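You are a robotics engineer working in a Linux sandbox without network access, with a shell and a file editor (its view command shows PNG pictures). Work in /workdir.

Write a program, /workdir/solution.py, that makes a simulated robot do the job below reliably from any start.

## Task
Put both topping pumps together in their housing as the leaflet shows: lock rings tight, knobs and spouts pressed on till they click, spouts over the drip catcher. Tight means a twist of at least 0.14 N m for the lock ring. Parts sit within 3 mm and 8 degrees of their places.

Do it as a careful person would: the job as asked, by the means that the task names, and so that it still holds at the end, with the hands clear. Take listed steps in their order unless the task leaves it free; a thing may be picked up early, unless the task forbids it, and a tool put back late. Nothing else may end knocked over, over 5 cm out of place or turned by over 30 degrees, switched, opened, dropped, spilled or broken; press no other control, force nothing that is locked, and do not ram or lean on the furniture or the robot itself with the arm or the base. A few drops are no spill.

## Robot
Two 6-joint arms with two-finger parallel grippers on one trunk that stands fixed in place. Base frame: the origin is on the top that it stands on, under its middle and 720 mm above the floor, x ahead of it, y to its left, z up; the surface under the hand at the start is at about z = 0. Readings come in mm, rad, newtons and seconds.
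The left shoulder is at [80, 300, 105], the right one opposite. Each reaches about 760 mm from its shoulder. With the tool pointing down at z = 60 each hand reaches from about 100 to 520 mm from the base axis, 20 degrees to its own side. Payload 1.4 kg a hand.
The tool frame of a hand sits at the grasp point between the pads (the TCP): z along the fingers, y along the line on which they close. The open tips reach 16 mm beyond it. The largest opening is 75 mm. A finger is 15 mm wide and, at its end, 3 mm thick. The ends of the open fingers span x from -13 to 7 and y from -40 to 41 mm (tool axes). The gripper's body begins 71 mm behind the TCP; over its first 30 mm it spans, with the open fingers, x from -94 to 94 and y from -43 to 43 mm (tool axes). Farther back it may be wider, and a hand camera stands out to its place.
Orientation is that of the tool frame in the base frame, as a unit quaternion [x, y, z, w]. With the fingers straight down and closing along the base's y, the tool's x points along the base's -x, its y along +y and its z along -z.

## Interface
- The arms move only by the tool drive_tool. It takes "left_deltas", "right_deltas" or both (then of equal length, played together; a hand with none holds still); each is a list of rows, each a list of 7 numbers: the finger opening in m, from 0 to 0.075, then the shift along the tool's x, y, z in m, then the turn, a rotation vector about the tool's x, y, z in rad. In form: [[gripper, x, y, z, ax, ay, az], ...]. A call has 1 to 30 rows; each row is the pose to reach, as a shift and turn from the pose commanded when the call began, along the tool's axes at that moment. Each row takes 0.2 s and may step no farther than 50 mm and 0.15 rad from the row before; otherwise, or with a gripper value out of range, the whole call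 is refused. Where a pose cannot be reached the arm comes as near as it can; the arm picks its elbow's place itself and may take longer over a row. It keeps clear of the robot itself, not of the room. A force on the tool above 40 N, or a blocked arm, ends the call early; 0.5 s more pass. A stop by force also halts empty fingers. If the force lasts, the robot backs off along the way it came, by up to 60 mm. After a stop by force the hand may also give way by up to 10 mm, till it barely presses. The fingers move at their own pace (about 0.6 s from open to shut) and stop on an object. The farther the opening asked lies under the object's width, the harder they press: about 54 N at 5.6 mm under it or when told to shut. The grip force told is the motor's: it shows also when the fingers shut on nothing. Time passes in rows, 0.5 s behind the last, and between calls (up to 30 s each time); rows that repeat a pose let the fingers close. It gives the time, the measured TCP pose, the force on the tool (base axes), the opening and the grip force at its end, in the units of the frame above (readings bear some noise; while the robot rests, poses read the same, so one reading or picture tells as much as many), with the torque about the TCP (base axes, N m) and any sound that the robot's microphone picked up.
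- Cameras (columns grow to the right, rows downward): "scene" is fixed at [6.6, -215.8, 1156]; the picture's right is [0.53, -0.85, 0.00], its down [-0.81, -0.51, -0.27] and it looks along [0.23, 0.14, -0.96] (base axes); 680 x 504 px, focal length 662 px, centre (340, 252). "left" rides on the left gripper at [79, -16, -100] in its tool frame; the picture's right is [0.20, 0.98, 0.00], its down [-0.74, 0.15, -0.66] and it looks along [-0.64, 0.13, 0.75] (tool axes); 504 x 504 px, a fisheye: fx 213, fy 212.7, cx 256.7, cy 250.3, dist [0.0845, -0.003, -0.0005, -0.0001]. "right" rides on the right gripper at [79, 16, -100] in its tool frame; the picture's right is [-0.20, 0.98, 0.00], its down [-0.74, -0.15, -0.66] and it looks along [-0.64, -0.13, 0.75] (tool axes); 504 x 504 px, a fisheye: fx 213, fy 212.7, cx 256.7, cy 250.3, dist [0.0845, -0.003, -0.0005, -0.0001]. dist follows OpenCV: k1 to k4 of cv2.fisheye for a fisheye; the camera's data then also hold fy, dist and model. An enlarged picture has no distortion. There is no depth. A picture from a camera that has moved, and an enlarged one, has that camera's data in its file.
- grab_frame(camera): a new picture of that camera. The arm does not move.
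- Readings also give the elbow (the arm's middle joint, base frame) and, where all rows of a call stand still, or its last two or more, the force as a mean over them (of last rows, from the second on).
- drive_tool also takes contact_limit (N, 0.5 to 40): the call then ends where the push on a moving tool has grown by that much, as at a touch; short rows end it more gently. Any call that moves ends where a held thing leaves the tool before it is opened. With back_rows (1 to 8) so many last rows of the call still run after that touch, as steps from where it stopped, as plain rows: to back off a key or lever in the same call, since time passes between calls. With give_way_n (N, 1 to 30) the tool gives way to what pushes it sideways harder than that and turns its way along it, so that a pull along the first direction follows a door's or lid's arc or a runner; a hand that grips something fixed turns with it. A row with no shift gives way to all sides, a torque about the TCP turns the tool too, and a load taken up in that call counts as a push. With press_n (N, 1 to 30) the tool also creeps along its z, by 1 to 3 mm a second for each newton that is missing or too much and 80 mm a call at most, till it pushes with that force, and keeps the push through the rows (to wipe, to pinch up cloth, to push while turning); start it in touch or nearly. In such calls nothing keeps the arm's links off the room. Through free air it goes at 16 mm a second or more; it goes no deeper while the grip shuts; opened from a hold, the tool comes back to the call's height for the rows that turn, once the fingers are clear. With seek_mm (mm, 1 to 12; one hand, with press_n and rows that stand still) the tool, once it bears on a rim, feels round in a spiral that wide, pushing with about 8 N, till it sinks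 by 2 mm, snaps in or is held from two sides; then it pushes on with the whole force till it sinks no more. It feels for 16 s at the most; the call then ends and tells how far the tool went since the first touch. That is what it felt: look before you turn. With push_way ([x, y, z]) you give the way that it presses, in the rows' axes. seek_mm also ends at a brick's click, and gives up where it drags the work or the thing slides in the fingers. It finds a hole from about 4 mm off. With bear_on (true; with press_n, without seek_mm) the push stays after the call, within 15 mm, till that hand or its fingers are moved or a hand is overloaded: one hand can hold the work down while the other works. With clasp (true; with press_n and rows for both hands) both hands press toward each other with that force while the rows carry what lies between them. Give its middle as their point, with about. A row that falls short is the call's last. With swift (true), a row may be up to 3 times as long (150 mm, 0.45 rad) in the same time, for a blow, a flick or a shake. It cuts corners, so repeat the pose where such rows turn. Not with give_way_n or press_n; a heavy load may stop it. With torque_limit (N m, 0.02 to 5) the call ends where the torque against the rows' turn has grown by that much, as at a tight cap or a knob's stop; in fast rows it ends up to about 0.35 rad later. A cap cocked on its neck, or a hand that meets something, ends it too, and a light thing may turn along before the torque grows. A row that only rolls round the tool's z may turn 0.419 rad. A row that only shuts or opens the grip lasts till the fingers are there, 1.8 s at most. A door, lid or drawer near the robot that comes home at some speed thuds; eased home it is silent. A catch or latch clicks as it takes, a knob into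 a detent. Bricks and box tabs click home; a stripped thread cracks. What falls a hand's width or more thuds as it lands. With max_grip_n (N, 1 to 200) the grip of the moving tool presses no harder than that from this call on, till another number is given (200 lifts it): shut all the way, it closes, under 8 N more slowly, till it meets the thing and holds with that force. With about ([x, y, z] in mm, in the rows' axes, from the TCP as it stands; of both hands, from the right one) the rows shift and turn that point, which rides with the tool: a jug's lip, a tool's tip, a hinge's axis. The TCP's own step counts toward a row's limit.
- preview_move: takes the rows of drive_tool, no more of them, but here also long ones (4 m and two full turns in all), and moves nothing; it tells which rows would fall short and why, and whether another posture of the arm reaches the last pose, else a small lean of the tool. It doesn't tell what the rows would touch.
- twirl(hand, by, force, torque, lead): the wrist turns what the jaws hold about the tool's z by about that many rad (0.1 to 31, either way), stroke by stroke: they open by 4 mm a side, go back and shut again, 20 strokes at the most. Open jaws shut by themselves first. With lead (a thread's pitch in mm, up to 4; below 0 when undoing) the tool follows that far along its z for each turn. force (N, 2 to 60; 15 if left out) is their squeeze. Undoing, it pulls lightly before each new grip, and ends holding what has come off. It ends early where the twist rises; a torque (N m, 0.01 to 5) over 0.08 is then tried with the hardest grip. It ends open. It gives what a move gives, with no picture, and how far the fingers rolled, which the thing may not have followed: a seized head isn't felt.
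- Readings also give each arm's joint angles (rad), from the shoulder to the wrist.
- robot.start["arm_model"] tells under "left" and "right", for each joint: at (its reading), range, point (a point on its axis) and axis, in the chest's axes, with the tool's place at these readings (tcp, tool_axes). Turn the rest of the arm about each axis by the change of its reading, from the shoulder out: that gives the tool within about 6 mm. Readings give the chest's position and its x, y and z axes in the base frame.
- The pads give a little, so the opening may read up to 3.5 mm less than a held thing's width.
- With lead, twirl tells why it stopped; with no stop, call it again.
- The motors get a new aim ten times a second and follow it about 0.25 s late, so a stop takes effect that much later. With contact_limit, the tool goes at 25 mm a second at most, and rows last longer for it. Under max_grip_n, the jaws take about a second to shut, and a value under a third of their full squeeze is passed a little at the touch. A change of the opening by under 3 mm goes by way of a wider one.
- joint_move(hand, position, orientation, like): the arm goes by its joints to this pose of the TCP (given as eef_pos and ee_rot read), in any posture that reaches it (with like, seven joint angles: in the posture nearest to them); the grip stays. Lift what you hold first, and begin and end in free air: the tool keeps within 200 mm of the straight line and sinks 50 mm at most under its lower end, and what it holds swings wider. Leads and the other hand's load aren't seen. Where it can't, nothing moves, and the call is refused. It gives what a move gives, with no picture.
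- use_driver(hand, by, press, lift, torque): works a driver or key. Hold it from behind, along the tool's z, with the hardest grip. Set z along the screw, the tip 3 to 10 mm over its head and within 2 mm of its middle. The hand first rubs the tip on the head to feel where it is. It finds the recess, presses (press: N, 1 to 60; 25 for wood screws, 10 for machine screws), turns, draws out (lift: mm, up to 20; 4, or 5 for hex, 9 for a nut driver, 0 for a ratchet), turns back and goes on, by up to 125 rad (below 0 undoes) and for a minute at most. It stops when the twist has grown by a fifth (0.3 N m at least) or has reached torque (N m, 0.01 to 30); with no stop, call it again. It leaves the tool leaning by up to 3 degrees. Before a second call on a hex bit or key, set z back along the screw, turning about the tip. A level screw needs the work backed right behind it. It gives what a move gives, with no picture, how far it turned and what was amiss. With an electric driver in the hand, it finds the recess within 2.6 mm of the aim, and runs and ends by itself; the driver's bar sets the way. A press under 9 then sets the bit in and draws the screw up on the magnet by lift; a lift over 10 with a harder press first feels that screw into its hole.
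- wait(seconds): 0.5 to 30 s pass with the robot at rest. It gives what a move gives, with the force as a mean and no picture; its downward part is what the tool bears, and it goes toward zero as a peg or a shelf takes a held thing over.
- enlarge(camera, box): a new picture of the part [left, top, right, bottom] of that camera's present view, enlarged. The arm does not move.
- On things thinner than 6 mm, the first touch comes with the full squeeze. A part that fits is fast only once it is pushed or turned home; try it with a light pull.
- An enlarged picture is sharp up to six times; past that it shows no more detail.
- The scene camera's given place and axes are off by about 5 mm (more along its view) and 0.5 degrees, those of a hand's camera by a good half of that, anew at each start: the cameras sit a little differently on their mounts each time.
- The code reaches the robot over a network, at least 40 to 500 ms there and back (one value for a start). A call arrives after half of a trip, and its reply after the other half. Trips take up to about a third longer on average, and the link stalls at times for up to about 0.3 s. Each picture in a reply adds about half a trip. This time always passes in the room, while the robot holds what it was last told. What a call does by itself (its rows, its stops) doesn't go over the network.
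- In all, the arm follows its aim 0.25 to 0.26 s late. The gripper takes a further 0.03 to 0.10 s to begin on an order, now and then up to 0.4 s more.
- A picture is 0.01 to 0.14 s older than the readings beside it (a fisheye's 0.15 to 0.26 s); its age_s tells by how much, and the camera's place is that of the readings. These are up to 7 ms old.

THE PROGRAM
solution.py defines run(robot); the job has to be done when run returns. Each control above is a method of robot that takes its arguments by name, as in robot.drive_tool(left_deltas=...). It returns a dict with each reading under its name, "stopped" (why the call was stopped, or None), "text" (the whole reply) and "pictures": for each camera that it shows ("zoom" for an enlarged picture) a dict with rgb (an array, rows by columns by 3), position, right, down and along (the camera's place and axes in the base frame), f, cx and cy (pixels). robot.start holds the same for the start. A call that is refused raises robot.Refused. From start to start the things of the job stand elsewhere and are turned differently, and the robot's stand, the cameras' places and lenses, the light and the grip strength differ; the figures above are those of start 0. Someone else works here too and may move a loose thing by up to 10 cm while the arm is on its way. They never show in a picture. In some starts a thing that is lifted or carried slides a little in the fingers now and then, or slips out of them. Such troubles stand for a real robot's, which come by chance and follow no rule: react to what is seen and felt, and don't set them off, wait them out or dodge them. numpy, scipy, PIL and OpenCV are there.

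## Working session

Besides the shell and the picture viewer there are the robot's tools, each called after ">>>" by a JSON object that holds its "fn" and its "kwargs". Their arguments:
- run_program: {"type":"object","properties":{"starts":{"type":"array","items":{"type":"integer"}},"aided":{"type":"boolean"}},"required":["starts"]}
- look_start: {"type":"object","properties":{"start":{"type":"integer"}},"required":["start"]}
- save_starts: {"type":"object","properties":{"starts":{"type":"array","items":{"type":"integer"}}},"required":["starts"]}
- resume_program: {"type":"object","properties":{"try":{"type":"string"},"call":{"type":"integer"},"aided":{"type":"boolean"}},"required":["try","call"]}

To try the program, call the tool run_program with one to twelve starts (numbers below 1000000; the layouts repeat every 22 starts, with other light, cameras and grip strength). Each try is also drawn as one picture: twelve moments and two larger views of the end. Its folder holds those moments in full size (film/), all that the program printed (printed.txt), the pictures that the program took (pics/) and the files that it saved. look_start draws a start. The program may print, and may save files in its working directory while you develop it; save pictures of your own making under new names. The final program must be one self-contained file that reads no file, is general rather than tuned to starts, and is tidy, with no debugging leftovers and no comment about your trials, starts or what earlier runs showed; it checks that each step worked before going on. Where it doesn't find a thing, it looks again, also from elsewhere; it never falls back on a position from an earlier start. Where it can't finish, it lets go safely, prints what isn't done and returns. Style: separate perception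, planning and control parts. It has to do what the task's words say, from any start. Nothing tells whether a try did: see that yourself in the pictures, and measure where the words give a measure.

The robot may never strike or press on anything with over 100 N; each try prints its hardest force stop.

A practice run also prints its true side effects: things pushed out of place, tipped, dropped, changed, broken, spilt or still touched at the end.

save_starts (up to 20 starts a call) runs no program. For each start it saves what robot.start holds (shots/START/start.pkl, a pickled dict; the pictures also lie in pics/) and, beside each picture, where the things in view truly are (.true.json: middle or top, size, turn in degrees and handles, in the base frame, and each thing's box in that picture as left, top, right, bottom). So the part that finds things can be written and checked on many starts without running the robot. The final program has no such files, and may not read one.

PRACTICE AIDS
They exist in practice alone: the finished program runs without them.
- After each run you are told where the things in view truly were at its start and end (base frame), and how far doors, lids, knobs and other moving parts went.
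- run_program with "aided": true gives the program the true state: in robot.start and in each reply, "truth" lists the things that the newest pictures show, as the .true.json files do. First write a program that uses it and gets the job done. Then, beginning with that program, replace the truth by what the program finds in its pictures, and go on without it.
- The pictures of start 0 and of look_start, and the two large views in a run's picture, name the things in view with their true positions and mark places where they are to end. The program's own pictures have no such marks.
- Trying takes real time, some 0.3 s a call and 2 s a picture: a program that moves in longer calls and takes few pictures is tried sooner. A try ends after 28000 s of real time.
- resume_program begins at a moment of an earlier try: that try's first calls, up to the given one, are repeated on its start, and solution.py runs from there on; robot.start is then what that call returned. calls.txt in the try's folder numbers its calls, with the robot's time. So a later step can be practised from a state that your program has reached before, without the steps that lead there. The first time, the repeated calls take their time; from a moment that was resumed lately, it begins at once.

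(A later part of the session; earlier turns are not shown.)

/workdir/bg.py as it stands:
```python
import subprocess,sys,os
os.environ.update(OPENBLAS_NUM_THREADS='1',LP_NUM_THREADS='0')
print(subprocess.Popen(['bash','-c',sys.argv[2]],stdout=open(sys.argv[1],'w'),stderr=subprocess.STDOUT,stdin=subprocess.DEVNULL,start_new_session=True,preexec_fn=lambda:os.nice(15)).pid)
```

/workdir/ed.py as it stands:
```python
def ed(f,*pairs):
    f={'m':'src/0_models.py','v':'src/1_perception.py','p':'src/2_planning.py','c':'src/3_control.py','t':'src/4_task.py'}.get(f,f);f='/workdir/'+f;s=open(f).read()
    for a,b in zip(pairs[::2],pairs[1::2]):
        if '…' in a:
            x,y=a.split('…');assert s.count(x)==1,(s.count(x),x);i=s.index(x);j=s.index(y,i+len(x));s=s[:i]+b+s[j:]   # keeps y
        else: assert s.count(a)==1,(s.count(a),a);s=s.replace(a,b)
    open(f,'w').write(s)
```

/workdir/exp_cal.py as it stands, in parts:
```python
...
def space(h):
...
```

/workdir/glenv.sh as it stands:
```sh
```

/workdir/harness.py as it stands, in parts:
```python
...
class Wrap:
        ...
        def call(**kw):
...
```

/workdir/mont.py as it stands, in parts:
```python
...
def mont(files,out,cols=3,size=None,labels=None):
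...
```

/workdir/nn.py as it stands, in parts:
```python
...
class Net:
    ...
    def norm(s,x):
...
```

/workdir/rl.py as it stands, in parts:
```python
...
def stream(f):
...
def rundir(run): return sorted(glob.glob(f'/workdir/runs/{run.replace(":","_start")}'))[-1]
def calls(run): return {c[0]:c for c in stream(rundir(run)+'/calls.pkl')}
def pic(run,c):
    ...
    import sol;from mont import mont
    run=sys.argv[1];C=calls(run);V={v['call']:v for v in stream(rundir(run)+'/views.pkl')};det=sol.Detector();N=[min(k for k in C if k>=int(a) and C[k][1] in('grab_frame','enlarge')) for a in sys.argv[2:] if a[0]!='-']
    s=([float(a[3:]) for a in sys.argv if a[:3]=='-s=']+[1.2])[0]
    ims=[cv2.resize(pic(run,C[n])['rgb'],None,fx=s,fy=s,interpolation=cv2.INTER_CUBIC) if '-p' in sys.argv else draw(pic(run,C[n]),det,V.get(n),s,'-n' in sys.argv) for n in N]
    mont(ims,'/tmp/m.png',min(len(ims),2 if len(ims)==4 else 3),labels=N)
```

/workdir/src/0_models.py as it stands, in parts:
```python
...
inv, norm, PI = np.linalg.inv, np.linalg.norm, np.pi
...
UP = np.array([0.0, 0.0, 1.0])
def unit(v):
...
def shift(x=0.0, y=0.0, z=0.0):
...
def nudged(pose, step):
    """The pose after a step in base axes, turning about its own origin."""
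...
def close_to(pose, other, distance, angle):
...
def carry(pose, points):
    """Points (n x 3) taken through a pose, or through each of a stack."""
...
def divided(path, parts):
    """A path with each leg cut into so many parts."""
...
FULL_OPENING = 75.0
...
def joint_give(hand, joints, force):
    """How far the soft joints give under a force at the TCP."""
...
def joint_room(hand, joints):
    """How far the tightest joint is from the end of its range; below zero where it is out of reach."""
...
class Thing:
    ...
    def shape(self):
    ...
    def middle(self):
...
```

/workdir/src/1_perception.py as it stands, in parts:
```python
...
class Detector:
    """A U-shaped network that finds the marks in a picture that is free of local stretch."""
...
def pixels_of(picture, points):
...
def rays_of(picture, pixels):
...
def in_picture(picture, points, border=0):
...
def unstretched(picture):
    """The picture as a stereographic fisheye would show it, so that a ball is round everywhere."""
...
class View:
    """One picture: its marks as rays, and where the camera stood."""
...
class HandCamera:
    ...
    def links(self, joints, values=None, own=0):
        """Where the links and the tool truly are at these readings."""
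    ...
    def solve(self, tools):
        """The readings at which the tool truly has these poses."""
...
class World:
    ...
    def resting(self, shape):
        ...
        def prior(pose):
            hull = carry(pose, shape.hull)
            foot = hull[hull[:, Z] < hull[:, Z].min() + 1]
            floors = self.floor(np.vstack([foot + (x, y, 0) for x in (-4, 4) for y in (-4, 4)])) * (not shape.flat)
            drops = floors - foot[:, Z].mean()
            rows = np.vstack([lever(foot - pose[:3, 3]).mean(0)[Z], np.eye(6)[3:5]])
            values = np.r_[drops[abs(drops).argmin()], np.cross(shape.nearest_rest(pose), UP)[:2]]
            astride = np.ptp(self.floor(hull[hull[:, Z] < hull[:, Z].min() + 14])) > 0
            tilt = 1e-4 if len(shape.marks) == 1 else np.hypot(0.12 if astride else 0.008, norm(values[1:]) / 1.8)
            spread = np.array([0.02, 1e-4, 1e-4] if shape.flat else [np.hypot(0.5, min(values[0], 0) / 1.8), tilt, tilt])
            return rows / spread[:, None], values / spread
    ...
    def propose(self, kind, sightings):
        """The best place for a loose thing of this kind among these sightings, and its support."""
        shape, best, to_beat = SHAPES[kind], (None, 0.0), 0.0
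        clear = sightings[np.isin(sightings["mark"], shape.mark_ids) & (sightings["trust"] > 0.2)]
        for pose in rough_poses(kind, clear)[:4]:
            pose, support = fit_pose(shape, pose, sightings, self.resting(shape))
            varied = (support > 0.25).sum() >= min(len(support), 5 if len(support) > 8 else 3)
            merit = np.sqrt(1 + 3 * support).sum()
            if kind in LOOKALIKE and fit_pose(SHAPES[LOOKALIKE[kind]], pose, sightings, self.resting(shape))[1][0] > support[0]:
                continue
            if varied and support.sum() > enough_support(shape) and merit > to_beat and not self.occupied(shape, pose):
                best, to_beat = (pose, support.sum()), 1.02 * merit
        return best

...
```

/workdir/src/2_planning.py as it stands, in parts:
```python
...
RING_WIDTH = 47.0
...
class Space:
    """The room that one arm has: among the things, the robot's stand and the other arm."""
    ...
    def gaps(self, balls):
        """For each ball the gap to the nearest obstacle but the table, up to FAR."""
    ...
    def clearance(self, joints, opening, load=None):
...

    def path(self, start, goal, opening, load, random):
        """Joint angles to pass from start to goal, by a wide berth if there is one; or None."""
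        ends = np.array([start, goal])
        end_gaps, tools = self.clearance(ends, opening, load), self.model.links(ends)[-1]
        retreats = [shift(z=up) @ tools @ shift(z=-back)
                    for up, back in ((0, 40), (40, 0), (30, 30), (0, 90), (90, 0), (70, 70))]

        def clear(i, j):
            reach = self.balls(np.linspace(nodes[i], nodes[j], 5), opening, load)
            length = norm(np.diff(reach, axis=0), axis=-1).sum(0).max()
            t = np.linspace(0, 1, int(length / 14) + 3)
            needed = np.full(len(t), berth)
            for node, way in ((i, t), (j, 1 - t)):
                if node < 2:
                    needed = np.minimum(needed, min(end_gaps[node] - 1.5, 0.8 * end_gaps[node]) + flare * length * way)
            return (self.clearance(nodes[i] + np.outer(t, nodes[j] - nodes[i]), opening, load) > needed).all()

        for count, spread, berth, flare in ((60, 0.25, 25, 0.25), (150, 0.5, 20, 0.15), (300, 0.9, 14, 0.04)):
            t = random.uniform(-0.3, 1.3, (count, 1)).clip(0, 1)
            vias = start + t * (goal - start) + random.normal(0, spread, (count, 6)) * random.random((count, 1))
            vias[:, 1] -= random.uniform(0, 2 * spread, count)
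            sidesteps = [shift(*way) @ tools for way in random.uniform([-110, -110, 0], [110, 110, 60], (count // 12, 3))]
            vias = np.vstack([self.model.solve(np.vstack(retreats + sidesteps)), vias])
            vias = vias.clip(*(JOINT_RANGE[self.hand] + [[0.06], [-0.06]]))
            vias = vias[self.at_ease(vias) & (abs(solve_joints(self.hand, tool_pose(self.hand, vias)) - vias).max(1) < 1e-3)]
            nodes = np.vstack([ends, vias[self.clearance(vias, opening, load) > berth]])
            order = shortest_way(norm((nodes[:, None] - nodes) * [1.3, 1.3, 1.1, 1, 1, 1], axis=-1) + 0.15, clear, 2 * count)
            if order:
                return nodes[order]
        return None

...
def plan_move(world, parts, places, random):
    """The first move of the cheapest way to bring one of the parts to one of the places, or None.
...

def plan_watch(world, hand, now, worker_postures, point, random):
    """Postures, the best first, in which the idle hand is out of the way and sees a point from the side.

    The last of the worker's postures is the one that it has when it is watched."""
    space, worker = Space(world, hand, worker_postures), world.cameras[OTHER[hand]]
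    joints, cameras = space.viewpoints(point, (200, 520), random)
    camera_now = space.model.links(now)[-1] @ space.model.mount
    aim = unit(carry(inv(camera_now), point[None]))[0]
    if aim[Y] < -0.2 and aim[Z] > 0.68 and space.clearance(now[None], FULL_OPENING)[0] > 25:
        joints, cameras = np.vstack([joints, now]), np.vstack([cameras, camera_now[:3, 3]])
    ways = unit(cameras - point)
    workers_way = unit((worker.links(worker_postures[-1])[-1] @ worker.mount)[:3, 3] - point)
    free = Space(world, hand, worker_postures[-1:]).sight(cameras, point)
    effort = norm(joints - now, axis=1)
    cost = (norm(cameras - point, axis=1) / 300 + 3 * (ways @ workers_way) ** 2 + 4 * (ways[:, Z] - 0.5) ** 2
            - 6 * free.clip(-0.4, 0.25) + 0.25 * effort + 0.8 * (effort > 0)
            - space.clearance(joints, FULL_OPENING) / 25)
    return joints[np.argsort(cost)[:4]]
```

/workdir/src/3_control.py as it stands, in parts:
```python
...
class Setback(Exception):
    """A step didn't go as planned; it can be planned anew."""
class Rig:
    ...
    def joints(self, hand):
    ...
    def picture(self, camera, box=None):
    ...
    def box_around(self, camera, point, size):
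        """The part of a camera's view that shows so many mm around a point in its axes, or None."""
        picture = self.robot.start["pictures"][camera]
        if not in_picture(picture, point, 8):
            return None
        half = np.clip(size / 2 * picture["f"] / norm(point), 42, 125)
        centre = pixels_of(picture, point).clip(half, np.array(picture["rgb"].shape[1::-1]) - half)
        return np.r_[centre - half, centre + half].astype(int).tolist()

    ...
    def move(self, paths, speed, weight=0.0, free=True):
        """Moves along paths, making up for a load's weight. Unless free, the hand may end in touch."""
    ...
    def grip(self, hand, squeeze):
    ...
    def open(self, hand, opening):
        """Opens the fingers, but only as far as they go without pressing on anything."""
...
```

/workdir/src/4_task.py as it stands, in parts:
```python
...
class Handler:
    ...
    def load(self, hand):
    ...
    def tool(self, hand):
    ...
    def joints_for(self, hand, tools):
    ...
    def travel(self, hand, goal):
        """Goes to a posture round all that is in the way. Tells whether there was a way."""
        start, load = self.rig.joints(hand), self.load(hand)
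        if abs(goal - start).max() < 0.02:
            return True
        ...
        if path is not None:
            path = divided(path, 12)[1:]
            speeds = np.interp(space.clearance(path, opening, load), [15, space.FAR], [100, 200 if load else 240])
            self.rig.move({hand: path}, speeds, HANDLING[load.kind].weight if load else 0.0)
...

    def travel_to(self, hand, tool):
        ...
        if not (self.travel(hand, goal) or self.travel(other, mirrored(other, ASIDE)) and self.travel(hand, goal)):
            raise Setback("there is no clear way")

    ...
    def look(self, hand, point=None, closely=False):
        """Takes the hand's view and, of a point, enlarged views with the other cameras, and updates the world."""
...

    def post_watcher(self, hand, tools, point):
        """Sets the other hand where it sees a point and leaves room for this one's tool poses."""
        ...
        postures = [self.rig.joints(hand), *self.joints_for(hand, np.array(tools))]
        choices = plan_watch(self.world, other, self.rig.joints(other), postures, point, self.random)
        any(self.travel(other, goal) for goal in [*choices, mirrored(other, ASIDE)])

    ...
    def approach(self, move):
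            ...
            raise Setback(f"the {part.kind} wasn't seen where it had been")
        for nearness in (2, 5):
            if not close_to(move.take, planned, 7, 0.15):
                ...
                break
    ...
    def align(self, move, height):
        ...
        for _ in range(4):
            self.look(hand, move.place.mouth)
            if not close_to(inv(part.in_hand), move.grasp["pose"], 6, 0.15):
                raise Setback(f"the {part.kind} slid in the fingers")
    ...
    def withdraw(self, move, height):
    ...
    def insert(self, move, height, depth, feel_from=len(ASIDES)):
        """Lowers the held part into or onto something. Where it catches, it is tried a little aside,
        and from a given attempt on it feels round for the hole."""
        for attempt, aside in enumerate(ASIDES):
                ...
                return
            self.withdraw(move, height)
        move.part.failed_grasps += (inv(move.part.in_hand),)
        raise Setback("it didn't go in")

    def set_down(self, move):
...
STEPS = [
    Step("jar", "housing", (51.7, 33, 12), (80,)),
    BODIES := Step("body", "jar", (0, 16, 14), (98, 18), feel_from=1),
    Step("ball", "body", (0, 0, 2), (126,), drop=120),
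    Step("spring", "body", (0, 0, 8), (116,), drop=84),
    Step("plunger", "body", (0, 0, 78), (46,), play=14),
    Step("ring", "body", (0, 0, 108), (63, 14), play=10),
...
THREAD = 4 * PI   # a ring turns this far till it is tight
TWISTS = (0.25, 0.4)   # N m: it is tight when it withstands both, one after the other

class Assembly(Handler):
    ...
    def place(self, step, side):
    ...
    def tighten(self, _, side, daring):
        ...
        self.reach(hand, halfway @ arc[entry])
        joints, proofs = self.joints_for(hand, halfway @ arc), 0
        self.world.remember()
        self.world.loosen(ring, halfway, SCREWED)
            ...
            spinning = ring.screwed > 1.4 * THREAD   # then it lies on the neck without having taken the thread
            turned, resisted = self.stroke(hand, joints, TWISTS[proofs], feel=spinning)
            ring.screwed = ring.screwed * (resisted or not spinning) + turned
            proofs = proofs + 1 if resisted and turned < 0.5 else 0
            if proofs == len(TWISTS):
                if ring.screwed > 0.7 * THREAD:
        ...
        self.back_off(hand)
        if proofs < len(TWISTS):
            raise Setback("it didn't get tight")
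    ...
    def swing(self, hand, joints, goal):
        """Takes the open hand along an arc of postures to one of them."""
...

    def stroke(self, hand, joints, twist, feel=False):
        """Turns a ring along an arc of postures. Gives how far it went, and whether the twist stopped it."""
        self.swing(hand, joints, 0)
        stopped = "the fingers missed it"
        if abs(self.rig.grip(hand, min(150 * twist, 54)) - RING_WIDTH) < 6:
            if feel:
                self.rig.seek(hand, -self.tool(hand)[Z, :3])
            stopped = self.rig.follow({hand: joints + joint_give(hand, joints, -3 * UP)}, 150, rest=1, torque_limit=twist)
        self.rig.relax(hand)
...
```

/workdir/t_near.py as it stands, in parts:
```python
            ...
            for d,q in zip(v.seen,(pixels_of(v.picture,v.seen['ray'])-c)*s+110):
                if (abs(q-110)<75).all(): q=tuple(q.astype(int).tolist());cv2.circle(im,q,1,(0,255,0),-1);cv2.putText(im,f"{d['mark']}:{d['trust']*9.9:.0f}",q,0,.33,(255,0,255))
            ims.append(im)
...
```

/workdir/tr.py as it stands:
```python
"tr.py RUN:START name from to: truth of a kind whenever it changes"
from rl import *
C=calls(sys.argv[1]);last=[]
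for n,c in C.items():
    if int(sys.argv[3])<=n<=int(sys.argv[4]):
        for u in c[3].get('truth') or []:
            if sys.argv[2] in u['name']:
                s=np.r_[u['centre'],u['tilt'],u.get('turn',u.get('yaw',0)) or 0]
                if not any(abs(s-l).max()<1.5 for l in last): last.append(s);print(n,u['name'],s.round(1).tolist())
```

```bash
cd /workdir; cat > crop.py <<'E'
"crop.py RUN:START kind call...: crops round the held/nearest part of that kind with detections and the model's marks"
from rl import *
import sol
from sol import *
from mont import mont
det=Detector();ims=[];labs=[]
for a in sys.argv[1:]:
    if ':' in a: run=a;C=calls(run);V={v['call']:v for v in stream(rundir(run)+'/views.pkl')};continue
    if not a.isdigit(): kind=a;continue
    n=int(a);v=V[n];p=unstretched(pic(run,C[n]));W=View(0,'',p,det,None,None)
    k,pose,h,f=max((t for t in v['things'] if kind in t[0]),key=lambda t:(bool(t[2]),-norm((inv(v['pose'])@t[1])[:2,3])))
    x=carry(inv(v['pose'])@pose,SHAPES[k].middle[None])[0];c=pixels_of(p,x);s=norm(x)/p['f']*150/(SHAPES[k].radius+25);im=cv2.warpAffine(p['rgb'],np.c_[s*np.eye(2),170-s*c],(340,340),flags=cv2.INTER_CUBIC)
    P=lambda q:tuple(np.round(((q-c)*s+170)).astype(int).tolist())
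    for kk,pp,_,_ in v['things']:
        X=carry(inv(v['pose'])@pp,SHAPES[kk].marks)
        for q in pixels_of(p,X[in_picture(p,X)]): cv2.circle(im,P(q),5 if pp is pose else 3,(255,0,255) if pp is pose else (0,160,255),1,cv2.LINE_AA)
    for d,q in zip(W.seen,pixels_of(p,W.seen['ray'])): cv2.circle(im,P(q),1,(0,255,0),-1);cv2.putText(im,f"  {d['mark']}:{d['trust']*9.9:.0f}",P(q),0,.38,(255,0,0))
    ims.append(im);labs.append(f"{n} {v['cam']} {p['f']/norm(x):.1f}")
mont(ims,'/tmp/m.png',min(6,len(ims)) if len(ims)!=9 else 3,labels=labs)
E
python3 crop.py 021:134 spout 586 587 588 021:132 brown 518 519 520 021:136 plunger 433 434 435
```

```text
(no output)
```

View /tmp/m.png

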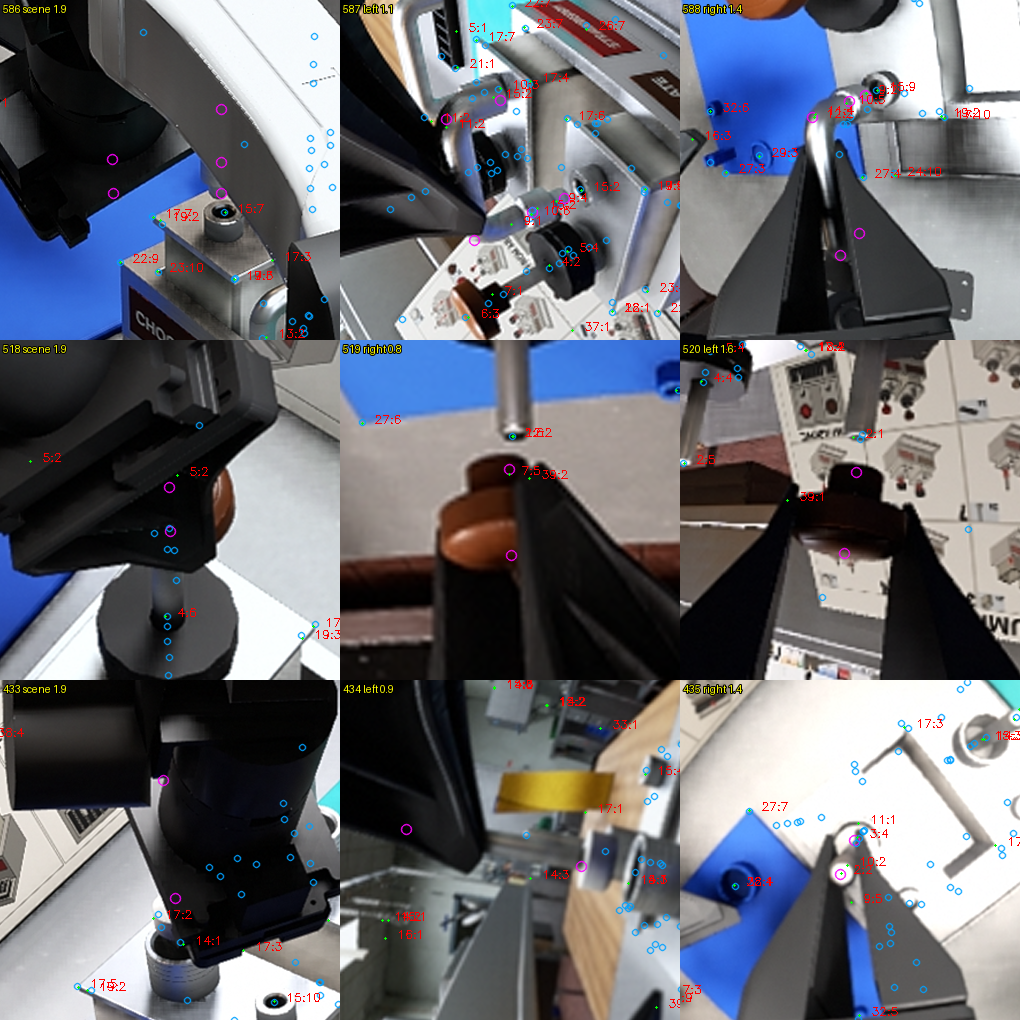

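```bash
cd /workdir; (. ./glenv.sh; python3 bg.py label.log 'python3 label.py 021:132 021:134 021:136 021:140'); python3 - <<'E'
import pickle,glob,numpy as np
for pat in('data/s*.pkl','data/r*.pkl'):
    fs=sorted(glob.glob(pat));print(len(fs));L=np.vstack([l for f in fs[::max(1,len(fs)//6)] for j,l in pickle.load(open(f,'rb'))]);L=L[L[:,4]>0]
    for k in (0,1,2,3,7,9,14,22): print(k,(L[:,0]==k).sum(),np.percentile(1/L[L[:,0]==k,3],[5,25,50,75,90,97,99.5]).round(2))
E
cat label.py; sed -n 1,74p src/1_perception.py | grep -v "^$" | head -80
```

```text
11287
69
0 2589 [0.39 0.5  0.68 1.08 1.69 2.22 2.83]
1 4529 [0.39 0.49 0.65 1.01 1.54 2.14 2.83]
2 2614 [0.4  0.53 0.73 1.22 1.91 2.53 4.29]
3 2565 [0.39 0.5  0.66 1.03 1.42 2.02 2.94]
7 3260 [0.39 0.51 0.69 1.1  1.58 2.11 2.77]
9 2262 [0.39 0.49 0.65 0.95 1.4  1.87 2.43]
14 2616 [0.4  0.56 0.82 1.26 1.75 2.34 3.42]
22 3544 [0.42 0.55 0.75 1.   1.38 1.95 2.82]
41
0 612 [0.4  0.48 0.55 0.71 1.14 1.67 1.88]
1 1102 [0.42 0.59 0.63 0.99 1.51 1.89 1.98]
2 734 [0.43 0.7  0.99 1.52 1.87 2.03 2.38]
3 548 [0.4  0.52 0.69 1.09 1.53 1.87 2.08]
7 575 [0.4  0.52 0.65 0.97 1.31 1.84 1.96]
9 450 [0.42 0.57 0.7  1.09 1.58 1.87 1.98]
14 1008 [0.46 0.69 0.93 1.26 1.81 1.94 2.08]
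22 1752 [0.49 0.72 0.92 1.48 1.84 1.91 2.64]
"label.py RUN:START... [-v]: labels the real pictures of aided harness runs -> data/rRUN.pkl   (. ./glenv.sh first)"
from rl import *
import synth,sol,glr,kin
from synth import MESH,KP,CLS,PG,loc,WK
from OpenGL.GL import *
from sol import carry,inv,norm,unit,SHAPES,lean
from harness import NAME
KIND={'left board':'blue','right board':'teal','brown knob':'brown','red knob':'red'};N=640;TG=glr.Target(N,N,3);rng=np.random.default_rng(0)
for k in('blue','teal'): MESH[k]=[glr.Mesh(synth.models.build(k),synth.MATS)]
det=sol.Detector()
def check(v,truth):
    "per thing: 1 good, 0 wrong, None unknown"
    P={}
    for i,(k,T,h,f) in enumerate(v['things']):
        m=carry(T,SHAPES[k].middle[None])[0];c=[u for u in truth if u['name']==NAME.get(k)]
        if c:
            u=min(c,key=lambda u:norm(u['centre']-m))
            if norm(u['centre']-m)<60 or len(c)==2: P[i]=(m,np.array(u['centre']),u)
    ok=[None]*len(v['things'])
    if len(P)<4: return ok,[]
    a,b=[np.array([p[k] for p in P.values()]) for k in(0,1)];A=np.c_[(b-b.mean(0))/300,np.ones(len(b))];w=np.ones(len(a))
    for k in range(10):
        G=np.linalg.solve(A.T@(w[:,None]*A)+np.diag([.02,.02,.3,1e-6]),A.T@(w[:,None]*(a-b)));e=norm(a-b-A@G,axis=1);w=1/(1+(e/max(1.5,20*.6**k))**2)
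    for (i,(m,c,u)),e in zip(P.items(),e):
        k,T=v['things'][i][:2];d=np.degrees(lean(T));dt=0 if k=='ball' else min(abs(d-u['tilt']),abs(180-d-u['tilt']) if k=='spring' else 999)
        ok[i]=int(e<(3.5 if k=='spout' else 2.6) and dt<(3 if SHAPES[k].radius>40 and k!='spout' else 6))
    return ok,[u for u in truth if all(u is not p[2] or not ok[i] for i,p in P.items())]
def labels(p,v,ok,cams,stray):
    O=[(KIND.get(k,k),T) for k,T,h,f in v['things']];ok=list(ok)
    for h,(q,w) in v['tools'].items():
        F=cams[h].links(q);G=v['pose']@inv(v['mount']) if h==v['cam'] else F[-1]
        O+=[('palm',G),('finger',G@synth.tr(0,w/2,0)),('finger',G@np.diag([1.,-1,1,1])@synth.tr(0,w/2,0)),('l4',F[3]),('l3',F[2]),('l2',F[1]),('base',synth.tr(60,kin.BASE[h][1],0))]+[('cam'+h,G)]*(h!=v['cam'])
        ok+=[int(h==v['cam'])]*(len(O)-len(ok))
    O.append(('mast',np.eye(4)));H,W=p['rgb'].shape[:2];R=sol.rays_of(p,np.array([[W/2,H/2],[0,0],[W,0],[0,H],[W,H]]));a=min(np.arccos((R[1:]@R[0]).min()),1.1)
    C=v['pose']@inv(sol.levelling(R[0]));fp=N/2/np.tan(a);Ci=inv(C);TG.use();glUseProgram(PG);glUniformMatrix4fv(loc(PG,'VP'),1,True,(glr.proj(fp,N/2,N/2,N,N)@Ci).astype('f4'))
    for i,(k,T) in enumerate(O): glUniformMatrix4fv(loc(PG,'M'),1,True,T.astype('f4'));glUniform1f(loc(PG,'id'),i+1);MESH[k][0].draw()
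    ids=TG.read(0)[...,3];D=TG.read(1)[...,3];L=[]
    for i,(k,T) in enumerate(O):
        for name,pt,rho in KP.get(k,[]):
            P=carry(T,np.array([pt],float));Xc=carry(inv(v['pose']),P)[0];X=carry(Ci,P)[0];uo=sol.pixels_of(p,Xc)
            if X[2]<25 or (uo<-30).any() or (uo>[W+30,H+30]).any(): continue
            sc=(norm(Xc)+Xc[2])/2/p['f'];up=fp*X[:2]/X[2]+(N-1)/2;s=X[2]/fp;a,b=np.clip(up-rho/s*1.5,0,N).astype(int),np.clip(up+rho/s*1.5+2,0,N).astype(int);y,x=np.nonzero(ids[a[1]:b[1],a[0]:b[0]]==i+1);y+=a[1];x+=a[0];z=D[y,x]
            vis=(((x-(N-1)/2)*z/fp-X[0])**2+((y-(N-1)/2)*z/fp-X[1])**2+(z-X[2])**2<rho*rho).sum()*s*s*unit(X)[2]/(np.pi*rho*rho)
            if not ok[i] or not sol.in_picture(p['raw'],Xc,1): L.append((CLS.index(name),*uo,sc,-int(min(7,1+5/sc)),0))
            elif vis>.025 and sc<5: L.append((CLS.index(name),*uo,sc,vis>.09 and sc<2.8,WK[k]*(1+2*(i<len(v['things']) and bool(v['things'][i][2] or v['things'][i][3])))))
            elif sc<5: L.append((CLS.index(name),*uo,sc,0,0))
    lost=v['unsure']|{k for k,s in SHAPES.items() if sum(t[0]==k for t in v['things'])<s.count}|{k for k in NAME for u in stray if u['name']==NAME[k]}
    return np.float32(L).reshape(-1,6),{c for k in lost for c in SHAPES[k].mark_ids}
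for run in [a for a in sys.argv[1:] if a[0]!='-']:
    import harness
    d=rundir(run);C=calls(run);V=[v for v in stream(d+'/views.pkl') if v['call'] in C and C[v['call']][1]!='start' and v['call']<int(os.environ.get('UPTO',1e9))];cams=harness.load(max(glob.glob(d+'/ck*.pkl'),key=os.path.getmtime)).world.cameras;out=[];S={}
    import leaffit
    if V[0]['call']<45: LF,_,q=leaffit.fit([(pic(run,C[v['call']]),v['pose']) for v in V if v['call']<45],([T[0,3] for k,T,h,f in V[-1]['things'] if k=='right board'][0]+260,[T[1,3] for k,T,h,f in V[-1]['things'] if k=='housing'][0]));print('leaflet',_[:3].round(),round(q,2),end=' ')
    else: LF,q=[T for k,T,h,f in V[-1]['things'] if k=='leaflet'][0],0
    col={}
    for v in V[:60]:
        p=pic(run,C[v['call']])
        for k,T,h,f in v['things']:
            x=carry(inv(v['pose'])@T,np.array([[0,0,22.]]))[0]
            if 'knob' in k and sol.in_picture(p,x,5):
                u=sol.pixels_of(p,x).astype(int);c=np.median(p['rgb'][u[1]-3:u[1]+4,u[0]-3:u[0]+4].reshape(-1,3),0)
                if c[0]>1.3*c[2]+20: col.setdefault(k,[]).append((c[1]-c[2])/(c[0]-c[2]))
    print({k[:3]:round(float(np.median(c)),2) for k,c in col.items()},end=' ');ren={k:'brown knob' if np.median(c)>.21 else 'red knob' for k,c in col.items()}
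    for v in V: v['things']=[(ren.get(t[0],t[0]),*t[1:]) for t in v['things']]
    for v in V: v['things']=[t for t in v['things'] if t[0]!='leaflet']+[('leaflet',LF,None,False)]
    for v in V:
        raw=pic(run,C[v['call']]);v['ok'],v['stray']=check(v,C[v['call']][3].get('truth') or []);seen=sol.placed(sol.View(0,'',raw,det,None,None).seen,v['pose']);v['fit']=0
        for k,T,h,f in v['things']:
            i,j,ag=sol.best_pairs(carry(T,SHAPES[k].marks),SHAPES[k].mark_ids,seen,1.5);S.setdefault(k,[]).append((*carry(T,SHAPES[k].marks).ravel(),ag@seen['trust'][j]));v['fit']+=ag@seen['trust'][j]
    S={k:np.array(s) for k,s in S.items()}
    for v in V:
        if v['fit']<2.5: continue
        v['ok'][-1]=1 if q>.085 else None;v['unsure']=set()
        for i,(k,T,h,f) in enumerate(v['things']):
            if v['ok'][i] is None: s=S[k];s=np.sort(s[abs(s[:,:-1]-carry(T,SHAPES[k].marks).ravel()).max(1)<2.5,-1])[-3:];v['ok'][i]=int(s.sum()>min(1.1*len(SHAPES[k].marks),5));v['unsure']|=set() if v['ok'][i] or f and k in('ball','spring') else {k}
        raw=pic(run,C[v['call']]);p=dict(sol.unstretched(raw),raw=raw);L,lost=labels(p,v,v['ok'],cams,v['stray']);w=L[:,5]*(L[:,4]>0)/np.maximum(L[:,3],.5)**2;hw=np.array(p['rgb'].shape[1::-1])
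        for k in range(3):
            if w.sum()<.3 or hw.min()<240: break
            c=np.clip(L[rng.choice(len(L),p=w/w.sum()),1:3]+rng.uniform(-60,60,2)-120,0,hw-240).astype(int);M=L[:,:5].copy();M[:,1:3]-=c;w=w*np.where((abs(M[:,1:3]-120)<100).all(1),.02,1)
            M=np.vstack([M[(abs(M[:,1:3]-120)<150).all(1)],np.float32([(c_,120,120,1,-60) for c_ in lost]).reshape(-1,5)]);out.append((np.ascontiguousarray(p['rgb'][c[1]:c[1]+240,c[0]:c[0]+240]),M))
    print(run,len(V),'views',len(out),'crops',int(sum((L[:,4]>0).sum() for _,L in out)),'labels',flush=True)
    if '-v' in sys.argv:
        from mont import mont
        mont([synth.draw(out[i][0],(lambda L:L[L[:,4]>0])(out[i][1]),1.5) for i in rng.permutation(len(out))[:12]],'/tmp/m.png',4)
    else: pickle.dump([(cv2.imencode('.jpg',im[...,::-1],[cv2.IMWRITE_JPEG_QUALITY,95,cv2.IMWRITE_JPEG_SAMPLING_FACTOR,cv2.IMWRITE_JPEG_SAMPLING_FACTOR_444])[1].tobytes(),L) for im,L in out],open(f'/workdir/data/r{os.path.basename(d)}.pkl','wb'))
# ======================================================================================================
# PERCEPTION
# ======================================================================================================
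class Detector:
    """A U-shaped network that finds the marks in a picture that is free of local stretch."""
    LAYERS = [(3, 12, 16), (3, 64, 32), (3, 32, 48), (1, 192, 64), (3, 64, 32), (3, 32, 64), (1, 256, 64),
              (3, 64, 48), (3, 48, 64), (1, 256, 48), (3, 48, 32), (3, 32, 48), (1, 48, 256), (3, 64, 48),
              (3, 48, 64), (1, 64, 256), (3, 64, 32), (3, 32, 64), (3, 64, 32), (3, 32, 64), (1, 64, 192),
              (3, 48, 32), (3, 32, 48), (1, 48, 96), (1, 96, len(MARKS)), (1, 96, 4 * len(MARKS))]
    def __init__(self):
        data, at, self.layers = lzma.decompress(base64.b64decode(WEIGHTS)), 0, []
        for size, inputs, outputs in self.LAYERS:
            count = size * size * inputs * outputs
            scale, bias = np.frombuffer(data, "<f4", 2 * outputs, at).reshape(2, -1)
            weights = np.frombuffer(data, "i1", count, at + 8 * outputs).reshape(-1, outputs)
            self.layers.append((size, weights * scale, bias))
            at += 8 * outputs + count
    def features(self, rgb):
        layers = iter(self.layers)
        def linear(x):
            size, weights, bias = next(layers)
            h, w = x.shape[:2]
            if size == 3:
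                padded = np.pad(x, ((1, 1), (1, 1), (0, 0)))
                x = np.lib.stride_tricks.sliding_window_view(padded, (3, 3, x.shape[2]))
            return (x.reshape(h * w, -1) @ weights + bias).reshape(h, w, -1)
        def layer(x):
            return np.maximum(linear(x), 0)
        def refine(x):
            return x + linear(layer(x / np.sqrt((x * x).mean(2, keepdims=True) + 0.05)))
        def fold(x):
            h, w = x.shape[0] // 2, x.shape[1] // 2
            return x.reshape(h, 2, w, -1).swapaxes(1, 2).reshape(h, w, -1)
        def unfold(x):
            h, w = x.shape[:2]
            return x.reshape(h, w, 2, -1).swapaxes(1, 2).reshape(2 * h, 2 * w, -1)
        fine = layer(layer(fold(layer(fold((np.sqrt(rgb.astype("f4") / 255 + 0.03) - 0.7) * 4)))))
        middle = refine(linear(fold(fine)))
        coarse = refine(linear(fold(middle)))
        coarse = refine(coarse + unfold(linear(refine(linear(fold(coarse))))))
        middle = refine(refine(middle + unfold(linear(coarse))))
        fine = fine + unfold(linear(middle))
        features = layer(fine + linear(layer(fine)))
        return features, linear(features)
    def find(self, rgb):
        """For each mark seen: its number, pixel, pixel error, mm per pixel and likelihood."""
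        features, heat = self.features(np.pad(rgb, ((0, -rgb.shape[0] % 32), (0, -rgb.shape[1] % 32), (0, 0)), "edge"))
        heat = 1 / (1 + np.exp(-heat.clip(-30, 30)))
        mass = heat[1:, 1:] + heat[1:, :-1] + heat[:-1, 1:] + heat[:-1, :-1]
        row, column, mark = np.nonzero((mass > 0.1) & (mass == cv2.dilate(mass, np.ones((3, 3)))))
        rows, columns = row[:, None] + [0, 0, 1, 1], column[:, None] + [0, 1, 0, 1]
        _, weights, bias = self.layers[-1]
        out = (features[rows, columns] @ weights + bias).reshape(-1, 4, len(MARKS), 4)[np.arange(len(mark)), :, mark]
        out[..., :2] += np.stack([columns, rows], -1)
        total = mass[row, column, mark]
        out = (out * heat[rows, columns, mark[:, None], None]).sum(1) / total[:, None]
        return mark, out[:, :2] * 4 + 1.5, 0.05 + np.exp(out[:, 2]), np.exp(out[:, 3]), np.minimum(total, 1)
SIGHTING = np.dtype([("mark", int), ("view", int), ("origin", float, 3), ("ray", float, 3), ("blur", float),
                     ("range", float), ("trust", float)])
```

```bash
cd /workdir; python3 lg.py 021:134 170 200 spring | cut -c1-170; python3 tr.py 021:134 "return spring" 170 200; python3 lg.py 021:140 368 412 plunger | cut -c1-170;  python3 tr.py 021:140 "plunger" 368 412
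```

```text
170 . r 6 [310.6 128.3 218.2] F [-0.1 -2.3 0.1] w 42.8
173 seen [s10 l22 r31] 
173 check_seat ball 1 _
173 check_seat body 1 _
173 plan <spring left from [508. 577. 35.] to [356. 230. 117.] w23.5 g[0. 0. 58.] gz[-0.5 0. -0.9] tilt 30/30> 0.7s
174 . r 15 [397.4 -0.6 251. ] F [0.4 0.5 -0.4] w 42.8
174 take 
174 approach 
175 . l 15 [500.4 549.7 98.4] F [-0.4 -0.8 -0.5] w 50.6
176 seen [l20] 
177 . l 6 [501.6 580.6 52.2] F [-0.2 -0.5 1.7] w 50.6
178 seen [l12] 
179 . l 3 [498.6 580.1 45.3] F [0.7 -0.7 0.8] w 50.6
180 seen [l12] 
181 . l 6 [496.2 554.3 87.8] F [0.5 0.8 -1.4] w 50.6
184 seen [s4 r4 l17] 
184 SETBACK the fingers didn't get round the spring
184 plan <spring left from [507. 576. 35.] to [356. 230. 117.] w23.5 g[0. 0. 58.] gz[0.5 0. -0.9] tilt 30/30> 0.8s
184 take 
184 approach 
185 . l 22 [486.7 557.4 110.7] F [-0.1 -1.4 0. ] w 50.6
186 seen [l2] 
190 seen [s5 r3 l3 l2] 
191 . l 6 [509.1 572.5 57. ] F [1.6 1.3 1.2] w 50.6
192 seen [l3] 
193 . l 1 {'max_grip_n': 20} [510. 572. 55.3] F [-0.7 -0.5 -0.1] w 22.5
194 . l 5 [511.5 571.3 98.5] F [-1.7 -1.4 -0.2] w 22.5
194 put_in spring -1
195 . l 15 [354.5 229. 200.2] F [-2.6 1.5 -1.7] w 22.5
195 insert 32 0 8
195 lower 32 0 _
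195 align 32
198 seen [s24 r21 l31] *spring [0.6 -1.1 1.3] 2/0
199 . l 8 [355.5 225.7 177.2] F [0.1 0.9 0.4] w 22.5
200 . l 4 [355.5 225.8 165. ] F [3.3 -0.5 1.9] w 22.5
200 -> lower -2.4987444980191924
200 let_go spring
170 return spring [503.0, 573.0, 35.0, 0.0, 109.0]
170 return spring [471.0, 79.0, 11.0, 90.0, 176.0]
193 return spring [502.0, 572.0, 36.0, 0.0, 104.0]
194 return spring [503.0, 572.0, 78.0, 0.0, 104.0]
195 return spring [352.0, 231.0, 184.0, 0.0, 59.0]
199 return spring [354.0, 227.0, 161.0, 1.0, 59.0]
200 return spring [354.0, 227.0, 149.0, 1.0, 59.0]
370 seen [s30 l26 r33] 
370 check_seat plunger 1 _
370 check_seat body 1 _
370 plan <plunger left from [502. -23. 11.] to [269. -163. 103.] w10.0 g[10. 0. 60.8] gz[-0.9 0. -0.5] tilt 34/60> 0.3s
371 . r 6 [245.6 -259.7 229.5] F [0.8 -0.1 1.2] w 36.3
371 take 
371 approach 
372 . l 8 [518.6 16.5 74.4] F [-2.2 1.2 0.1] w 29.6
373 seen [l8] 
377 seen [s7 r3 l8 l9] 
378 . l 8 [515.3 -9. 27.6] F [1.1 0.4 2.8] w 29.6
379 . l 6 [522.1 25.9 62.6] F [-1.6 1. -0.4] w 29.6
382 seen [s7 r3 l5] plunger [1.8 3.5 -0. ] 96/96
382 SETBACK the fingers didn't get round the plunger
382 plan <plunger left from [504. -17. 9.] to [315. 1. 316.] w10.0 g[-11.1 0. 27. ] gz[1. 0. 0.3] tilt 17/77> 4.8s
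383 . r 10 [271.8 -102.9 397.8] F [-0.4 0.1 -0.2] w 36.3
383 take 
383 approach 
384 . l 29 [486.1 -33.6 82.6] F [-4.6 2.6 -0.4] w 29.6
385 seen [l7] plunger [2.6 2.6 -0. ] 96/96
389 seen [s9 r3 l2 l7] plunger [2.5 2.2 -0. ] 96/96
389 inspect [504.6 -18.4 9. ]
390 . l 9 [486.4 84.7 96. ] F [0.1 -1.3 -0.2] w 29.6
394 seen [s8 r3 l17 l19] 
394 SETBACK the plunger wasn't seen where it had been
394 plan <plunger left from [504. -20. 9.] to [375. -10. 198.] w10.0 g[11.5 0. 30. ] gz[-1. 0. -0.] tilt 16/42> 3.3s
395 . r 22 [376.3 -88.6 370.9] F [-0.7 -0.9 0.6] w 36.3
395 take 
395 approach 
396 . l 30 [489.4 -25. 84.3] F [-1.5 1.3 -1.8] w 29.6
397 . l 1 [489.4 -25. 84.1] F [-1.6 1.4 -0.7] w 29.6
398 seen [l11] 
401 seen [s8 l4 l11] 
402 . l 6 [497.3 -39.7 33.7] F [-3. 3.2 -0.5] w 29.6
403 seen [l14] 
404 . l 3 [497.5 -39.6 32.6] F [-0.8 0.7 -0.7] w 29.6
405 seen [l13] 
406 . l 1 {'max_grip_n': 35} [499.4 -40.2 31.1] F [1.1 -0.7 0.6] w 8.9
407 . l 5 [499.7 -39.1 74.1] F [-2.2 2.2 -1.7] w 8.8
407 hand_over <plunger left from [502. -21. 11.] to [375. -10. 198.] w10.0 g[11.5 0. 30. ] gz[-1. 0. -0.] tilt 17/41>
408 . l 29 [362.6 -26. 224.3] F [1.8 -0.9 0.2] w 8.8
411 seen [s8 r7 l52] *plunger [-0.4 0.5 0.8] 56/57
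411 take 
411 approach 
412 . r 23 [329. -90.8 268.3] F [-0.7 0.4 -0.8] w 36.3
368 plunger [509.0, -23.0, 9.0, 96.0, -20.0]
368 plunger [379.0, -182.0, 146.0, 0.0, 137.0]
406 plunger [511.0, -25.0, 9.0, 95.0, -23.0]
407 plunger [510.0, -24.0, 52.0, 95.0, -23.0]
408 plunger [356.0, -40.0, 213.0, 57.0, 124.0]
```

```bash
cd /workdir; cat > e.py <<'E'
from ed import ed
ed('c','''        half = np.clip(size / 2 * picture["f"] / norm(point), 42, 125)
        centre = pixels_of(picture, point).clip(half, np.array(picture["rgb"].shape[1::-1]) - half)
''','''        for half in range(126, 41, -2):
            centre = pixels_of(picture, point).clip(half, np.array(picture["rgb"].shape[1::-1]) - half)
            rays = rays_of(picture, centre + half * np.array([(-1, -1), (-1, 1), (1, -1), (1, 1)]))
            if np.ptp(rays[:, :2] / rays[:, 2:], axis=0).max() * point[Z] < size:
                break
''')
ed('v','''min(len(support), 5 if len(support) > 8 else 3)''','''min(len(support), 5 if len(support) > 8 else 3 - shape.flat)''',
'hull[:, Z].min() + 14]))','hull[:, Z].min() + 10.5]))')
ed('p','''    def path(self, start, goal, opening, load, random):
        """Joint angles to pass from start to goal, by a wide berth if there is one; or None."""
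''','''    def path(self, start, goal, opening, load, random):
        """Joint angles to pass from start to goal, or None."""
        if (path := self.open_path(start, goal, opening, load, random)) is not None:
            return path
        way_out, way_in = [self.escape(end, opening, load, random) for end in (start, goal)]
        path = self.open_path(way_out[-1], way_in[-1], opening, load, random)
        return None if path is None else np.vstack([*way_out, *path[1:-1], *way_in[::-1]])

    def escape(self, joints, opening, load, random):
        """Postures that lead out of a tight spot in small steps, each toward more room."""
        chains, least = np.array([[joints]]), self.clearance(joints[None], opening, load)[0] - 1.5
        while len(chains[0]) < 16 and self.clearance(chains[0, -1:], opening, load)[0] < 25:
            parents = chains[random.integers(len(chains), size=250)]
            steps = unit(random.normal(size=(len(parents), 6))) * np.repeat([18, 0.08], 3)
            ends = self.model.solve(nudged(self.model.links(parents[:, -1])[-1], steps))
            good = joint_room(self.hand, ends) > min(0.05, joint_room(self.hand, joints))
            good[good] = self.clearance(ends[good], opening, load) > least
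            if not good.any():
                break
            balls = self.balls(ends[good], opening, load)[:, :-2]
            crowding = np.exp(-np.minimum(self.gaps(balls), balls[..., Z] - balls[..., 3]) / 10).sum(1)
            gone = norm(balls - self.balls(joints, opening, load)[:-2], axis=2).mean(1)
            chains = np.concatenate([parents, ends[:, None]], 1)[good][np.argsort(np.log(crowding) - gone / 150)[:12]]
        return chains[0]

    def open_path(self, start, goal, opening, load, random):
        """A path of a few straight legs, by a wide berth if there is one; or None."""
''',
'''def plan_watch(world, hand, now, worker_postures, point, random):''','''def plan_watch(world, hand, now, worker_postures, point, random, anew=False):''',
'''    The last of the worker's postures is the one that it has when it is watched."""''','''    The last of the worker's postures is the one that it has when it is watched. anew asks for another side than now."""''',
'''            - space.clearance(joints, FULL_OPENING) / 25)''','''            - space.clearance(joints, FULL_OPENING) / 25 + 5 * anew * (ways @ unit(camera_now[:3, 3] - point)).clip(0) ** 8)''')
ed('p','way_out, way_in = [self.escape','leaving, entering = [self.escape','way_out[-1], way_in[-1]','leaving[-1], entering[-1]','[*way_out, *path[1:-1], *way_in[::-1]]','[*leaving, *path[1:-1], *entering[::-1]]')
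ed('t','[15, space.FAR], [100, 200 if load else 240]','[4, 15, space.FAR], [60, 100, 200 if load else 240]',
'''            raise Setback("there is no clear way")''','''            if load := self.load(hand):
                load.failed_grasps += (inv(load.in_hand),)
            raise Setback("there is no clear way")''',
'def post_watcher(self, hand, tools, point):','def post_watcher(self, hand, tools, point, anew=False):',
'postures, point, self.random)\n        any(','postures, point, self.random, anew)\n        any(',
'for nearness in (2, 5):','for nearness in (2, 4, 5):',
'''            self.look(hand, move.place.mouth)
            if not close_to(inv(part.in_hand)''','''            self.look(hand, move.place.mouth, closely=part.shape.radius < 60)
            if not close_to(inv(part.in_hand)''',
'''            self.withdraw(move, height)
        move.part.failed''','''            self.withdraw(move, height)
            if attempt % 3 == 2:
                self.post_watcher(move.hand, [move.give, self.tool(move.hand)], move.place.mouth, anew=True)
        move.part.failed''',
'''Where it catches, it is tried a little aside,
        and from''','''Where it catches, it is tried a little aside and watched
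        from elsewhere, and from''',
'(116,), drop=84)','(116,), drop=84, feel_from=5)','(46,), play=14)','(46,), feel_from=4, play=14)',
'''TWISTS = (0.25, 0.4)   # N m: it is tight when it withstands both, one after the other''','''TWIST = 0.2       # N m: it is tight when it withstands this twice in a row, each time with a fresh grip''',
'''        joints, proofs = self.joints_for(hand, halfway @ arc), 0
''','''        joints, proofs, resisted = self.joints_for(hand, halfway @ arc), 0, ring.screwed > 0
''',
'''self.stroke(hand, joints, TWISTS[proofs], feel=spinning)''','''self.stroke(hand, joints, TWIST, short=resisted, feel=spinning)''',
'''if proofs == len(TWISTS):''','if proofs == 2:','if proofs < len(TWISTS):','if proofs < 2:',
'''    def stroke(self, hand, joints, twist, feel=False):
        """Turns a ring along an arc of postures. Gives how far it went, and whether the twist stopped it."""
        self.swing(hand, joints, 0)
        stopped = "the fingers missed it"
        if abs(self.rig.grip(hand, min(150 * twist, 54)) - RING_WIDTH) < 6:''','''    def stroke(self, hand, joints, twist, short=False, feel=False):
        """Turns a ring along an arc of postures. Gives how far it went, and whether the twist stopped it.

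        A short stroke ends before fingers that slip on a tight ring could roll off it."""
        self.swing(hand, joints, 0)
        way, stopped = joints[:6] if short else joints, "the fingers missed it"
        if abs(self.rig.grip(hand, 200) - RING_WIDTH) < 6:''',
'''{hand: joints + joint_give(hand, joints, -3 * UP)}, 150,''','''{hand: way + joint_give(hand, way, -3 * UP)}, 180,''')
E
python3 e.py; grep -n "def nudged" -A8 src/0_models.py; python3 build.py ema_b.npy; cat > /tmp/a.py <<'E'
import sys;sys.path.insert(0,'/workdir')
from t_survey import *
j=harness.load('runs/021_start134/ck637.pkl')
w=j.world;part=j.held;m=plan_move(w,[part],[j.place(STEPS[-1],0)],j.random);sp=Space(w,'right',[j.rig.joints('left')])
g=sp.model.solve(shift(z=18)@m.give)
for k in range(4):
    t=time.process_time();c=sp.escape(g,38.,part,j.random);print(time.process_time()-t,sp.clearance(c,38.,part));print(sp.model.links(c)[-1][:,:3,3].T.round())
    t=time.process_time();p=sp.path(j.rig.joints('right'),g,38.,part,j.random);print(time.process_time()-t,None if p is None else sp.clearance(divided(p,4),38.,part).min())
E
python3 /tmp/a.py; python3 t_survey.py 021:136
```

```text
65:def nudged(pose, step):
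66-    """The pose after a step in base axes, turning about its own origin."""
67-    return rigid(to_pose(step)[..., :3, :3] @ pose[:3, :3], pose[:3, 3] + step[..., :3])
68-
69-
70-def step_between(start, end):
71-    """The step for which nudged(start, step) is end."""
72-    return to_step(rigid(end[..., :3, :3] @ start[:3, :3].T, end[..., :3, 3] - start[:3, 3]))
73-
sol.py 516423
021:136 10s rms 2.18  ['spring'] [('return spring', [350.0, 169.0, 35.0], 0)]Traceback (most recent call last):
  File "/tmp/a.py", line 7, in <module>
    t=time.process_time();c=sp.escape(g,38.,part,j.random);print(time.process_time()-t,sp.clearance(c,38.,part));print(sp.model.links(c)[-1][:,:3,3].T.round())
                            ~~~~~~~~~^^^^^^^^^^^^^^^^^^^^^
  File "/workdir/sol.py", line 1196, in escape
    ends = self.model.solve(nudged(self.model.links(parents[:, -1])[-1], steps))
                            ~~~~~~^^^^^^^^^^^^^^^^^^^^^^^^^^^^^^^^^^^^^^^^^^^^^
  File "/workdir/sol.py", line 67, in nudged
    return rigid(to_pose(step)[..., :3, :3] @ pose[:3, :3], pose[:3, 3] + step[..., :3])
                 ~~~~~~~~~~~~~~~~~~~~~~~~~~~^~~~~~~~~~~~~~
ValueError: operands could not be broadcast together with remapped shapes [original->remapped]: (250,3,3)->(250,newaxis,newaxis) (3,3,4)->(3,newaxis,newaxis)  and requested shape (3,4)
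```

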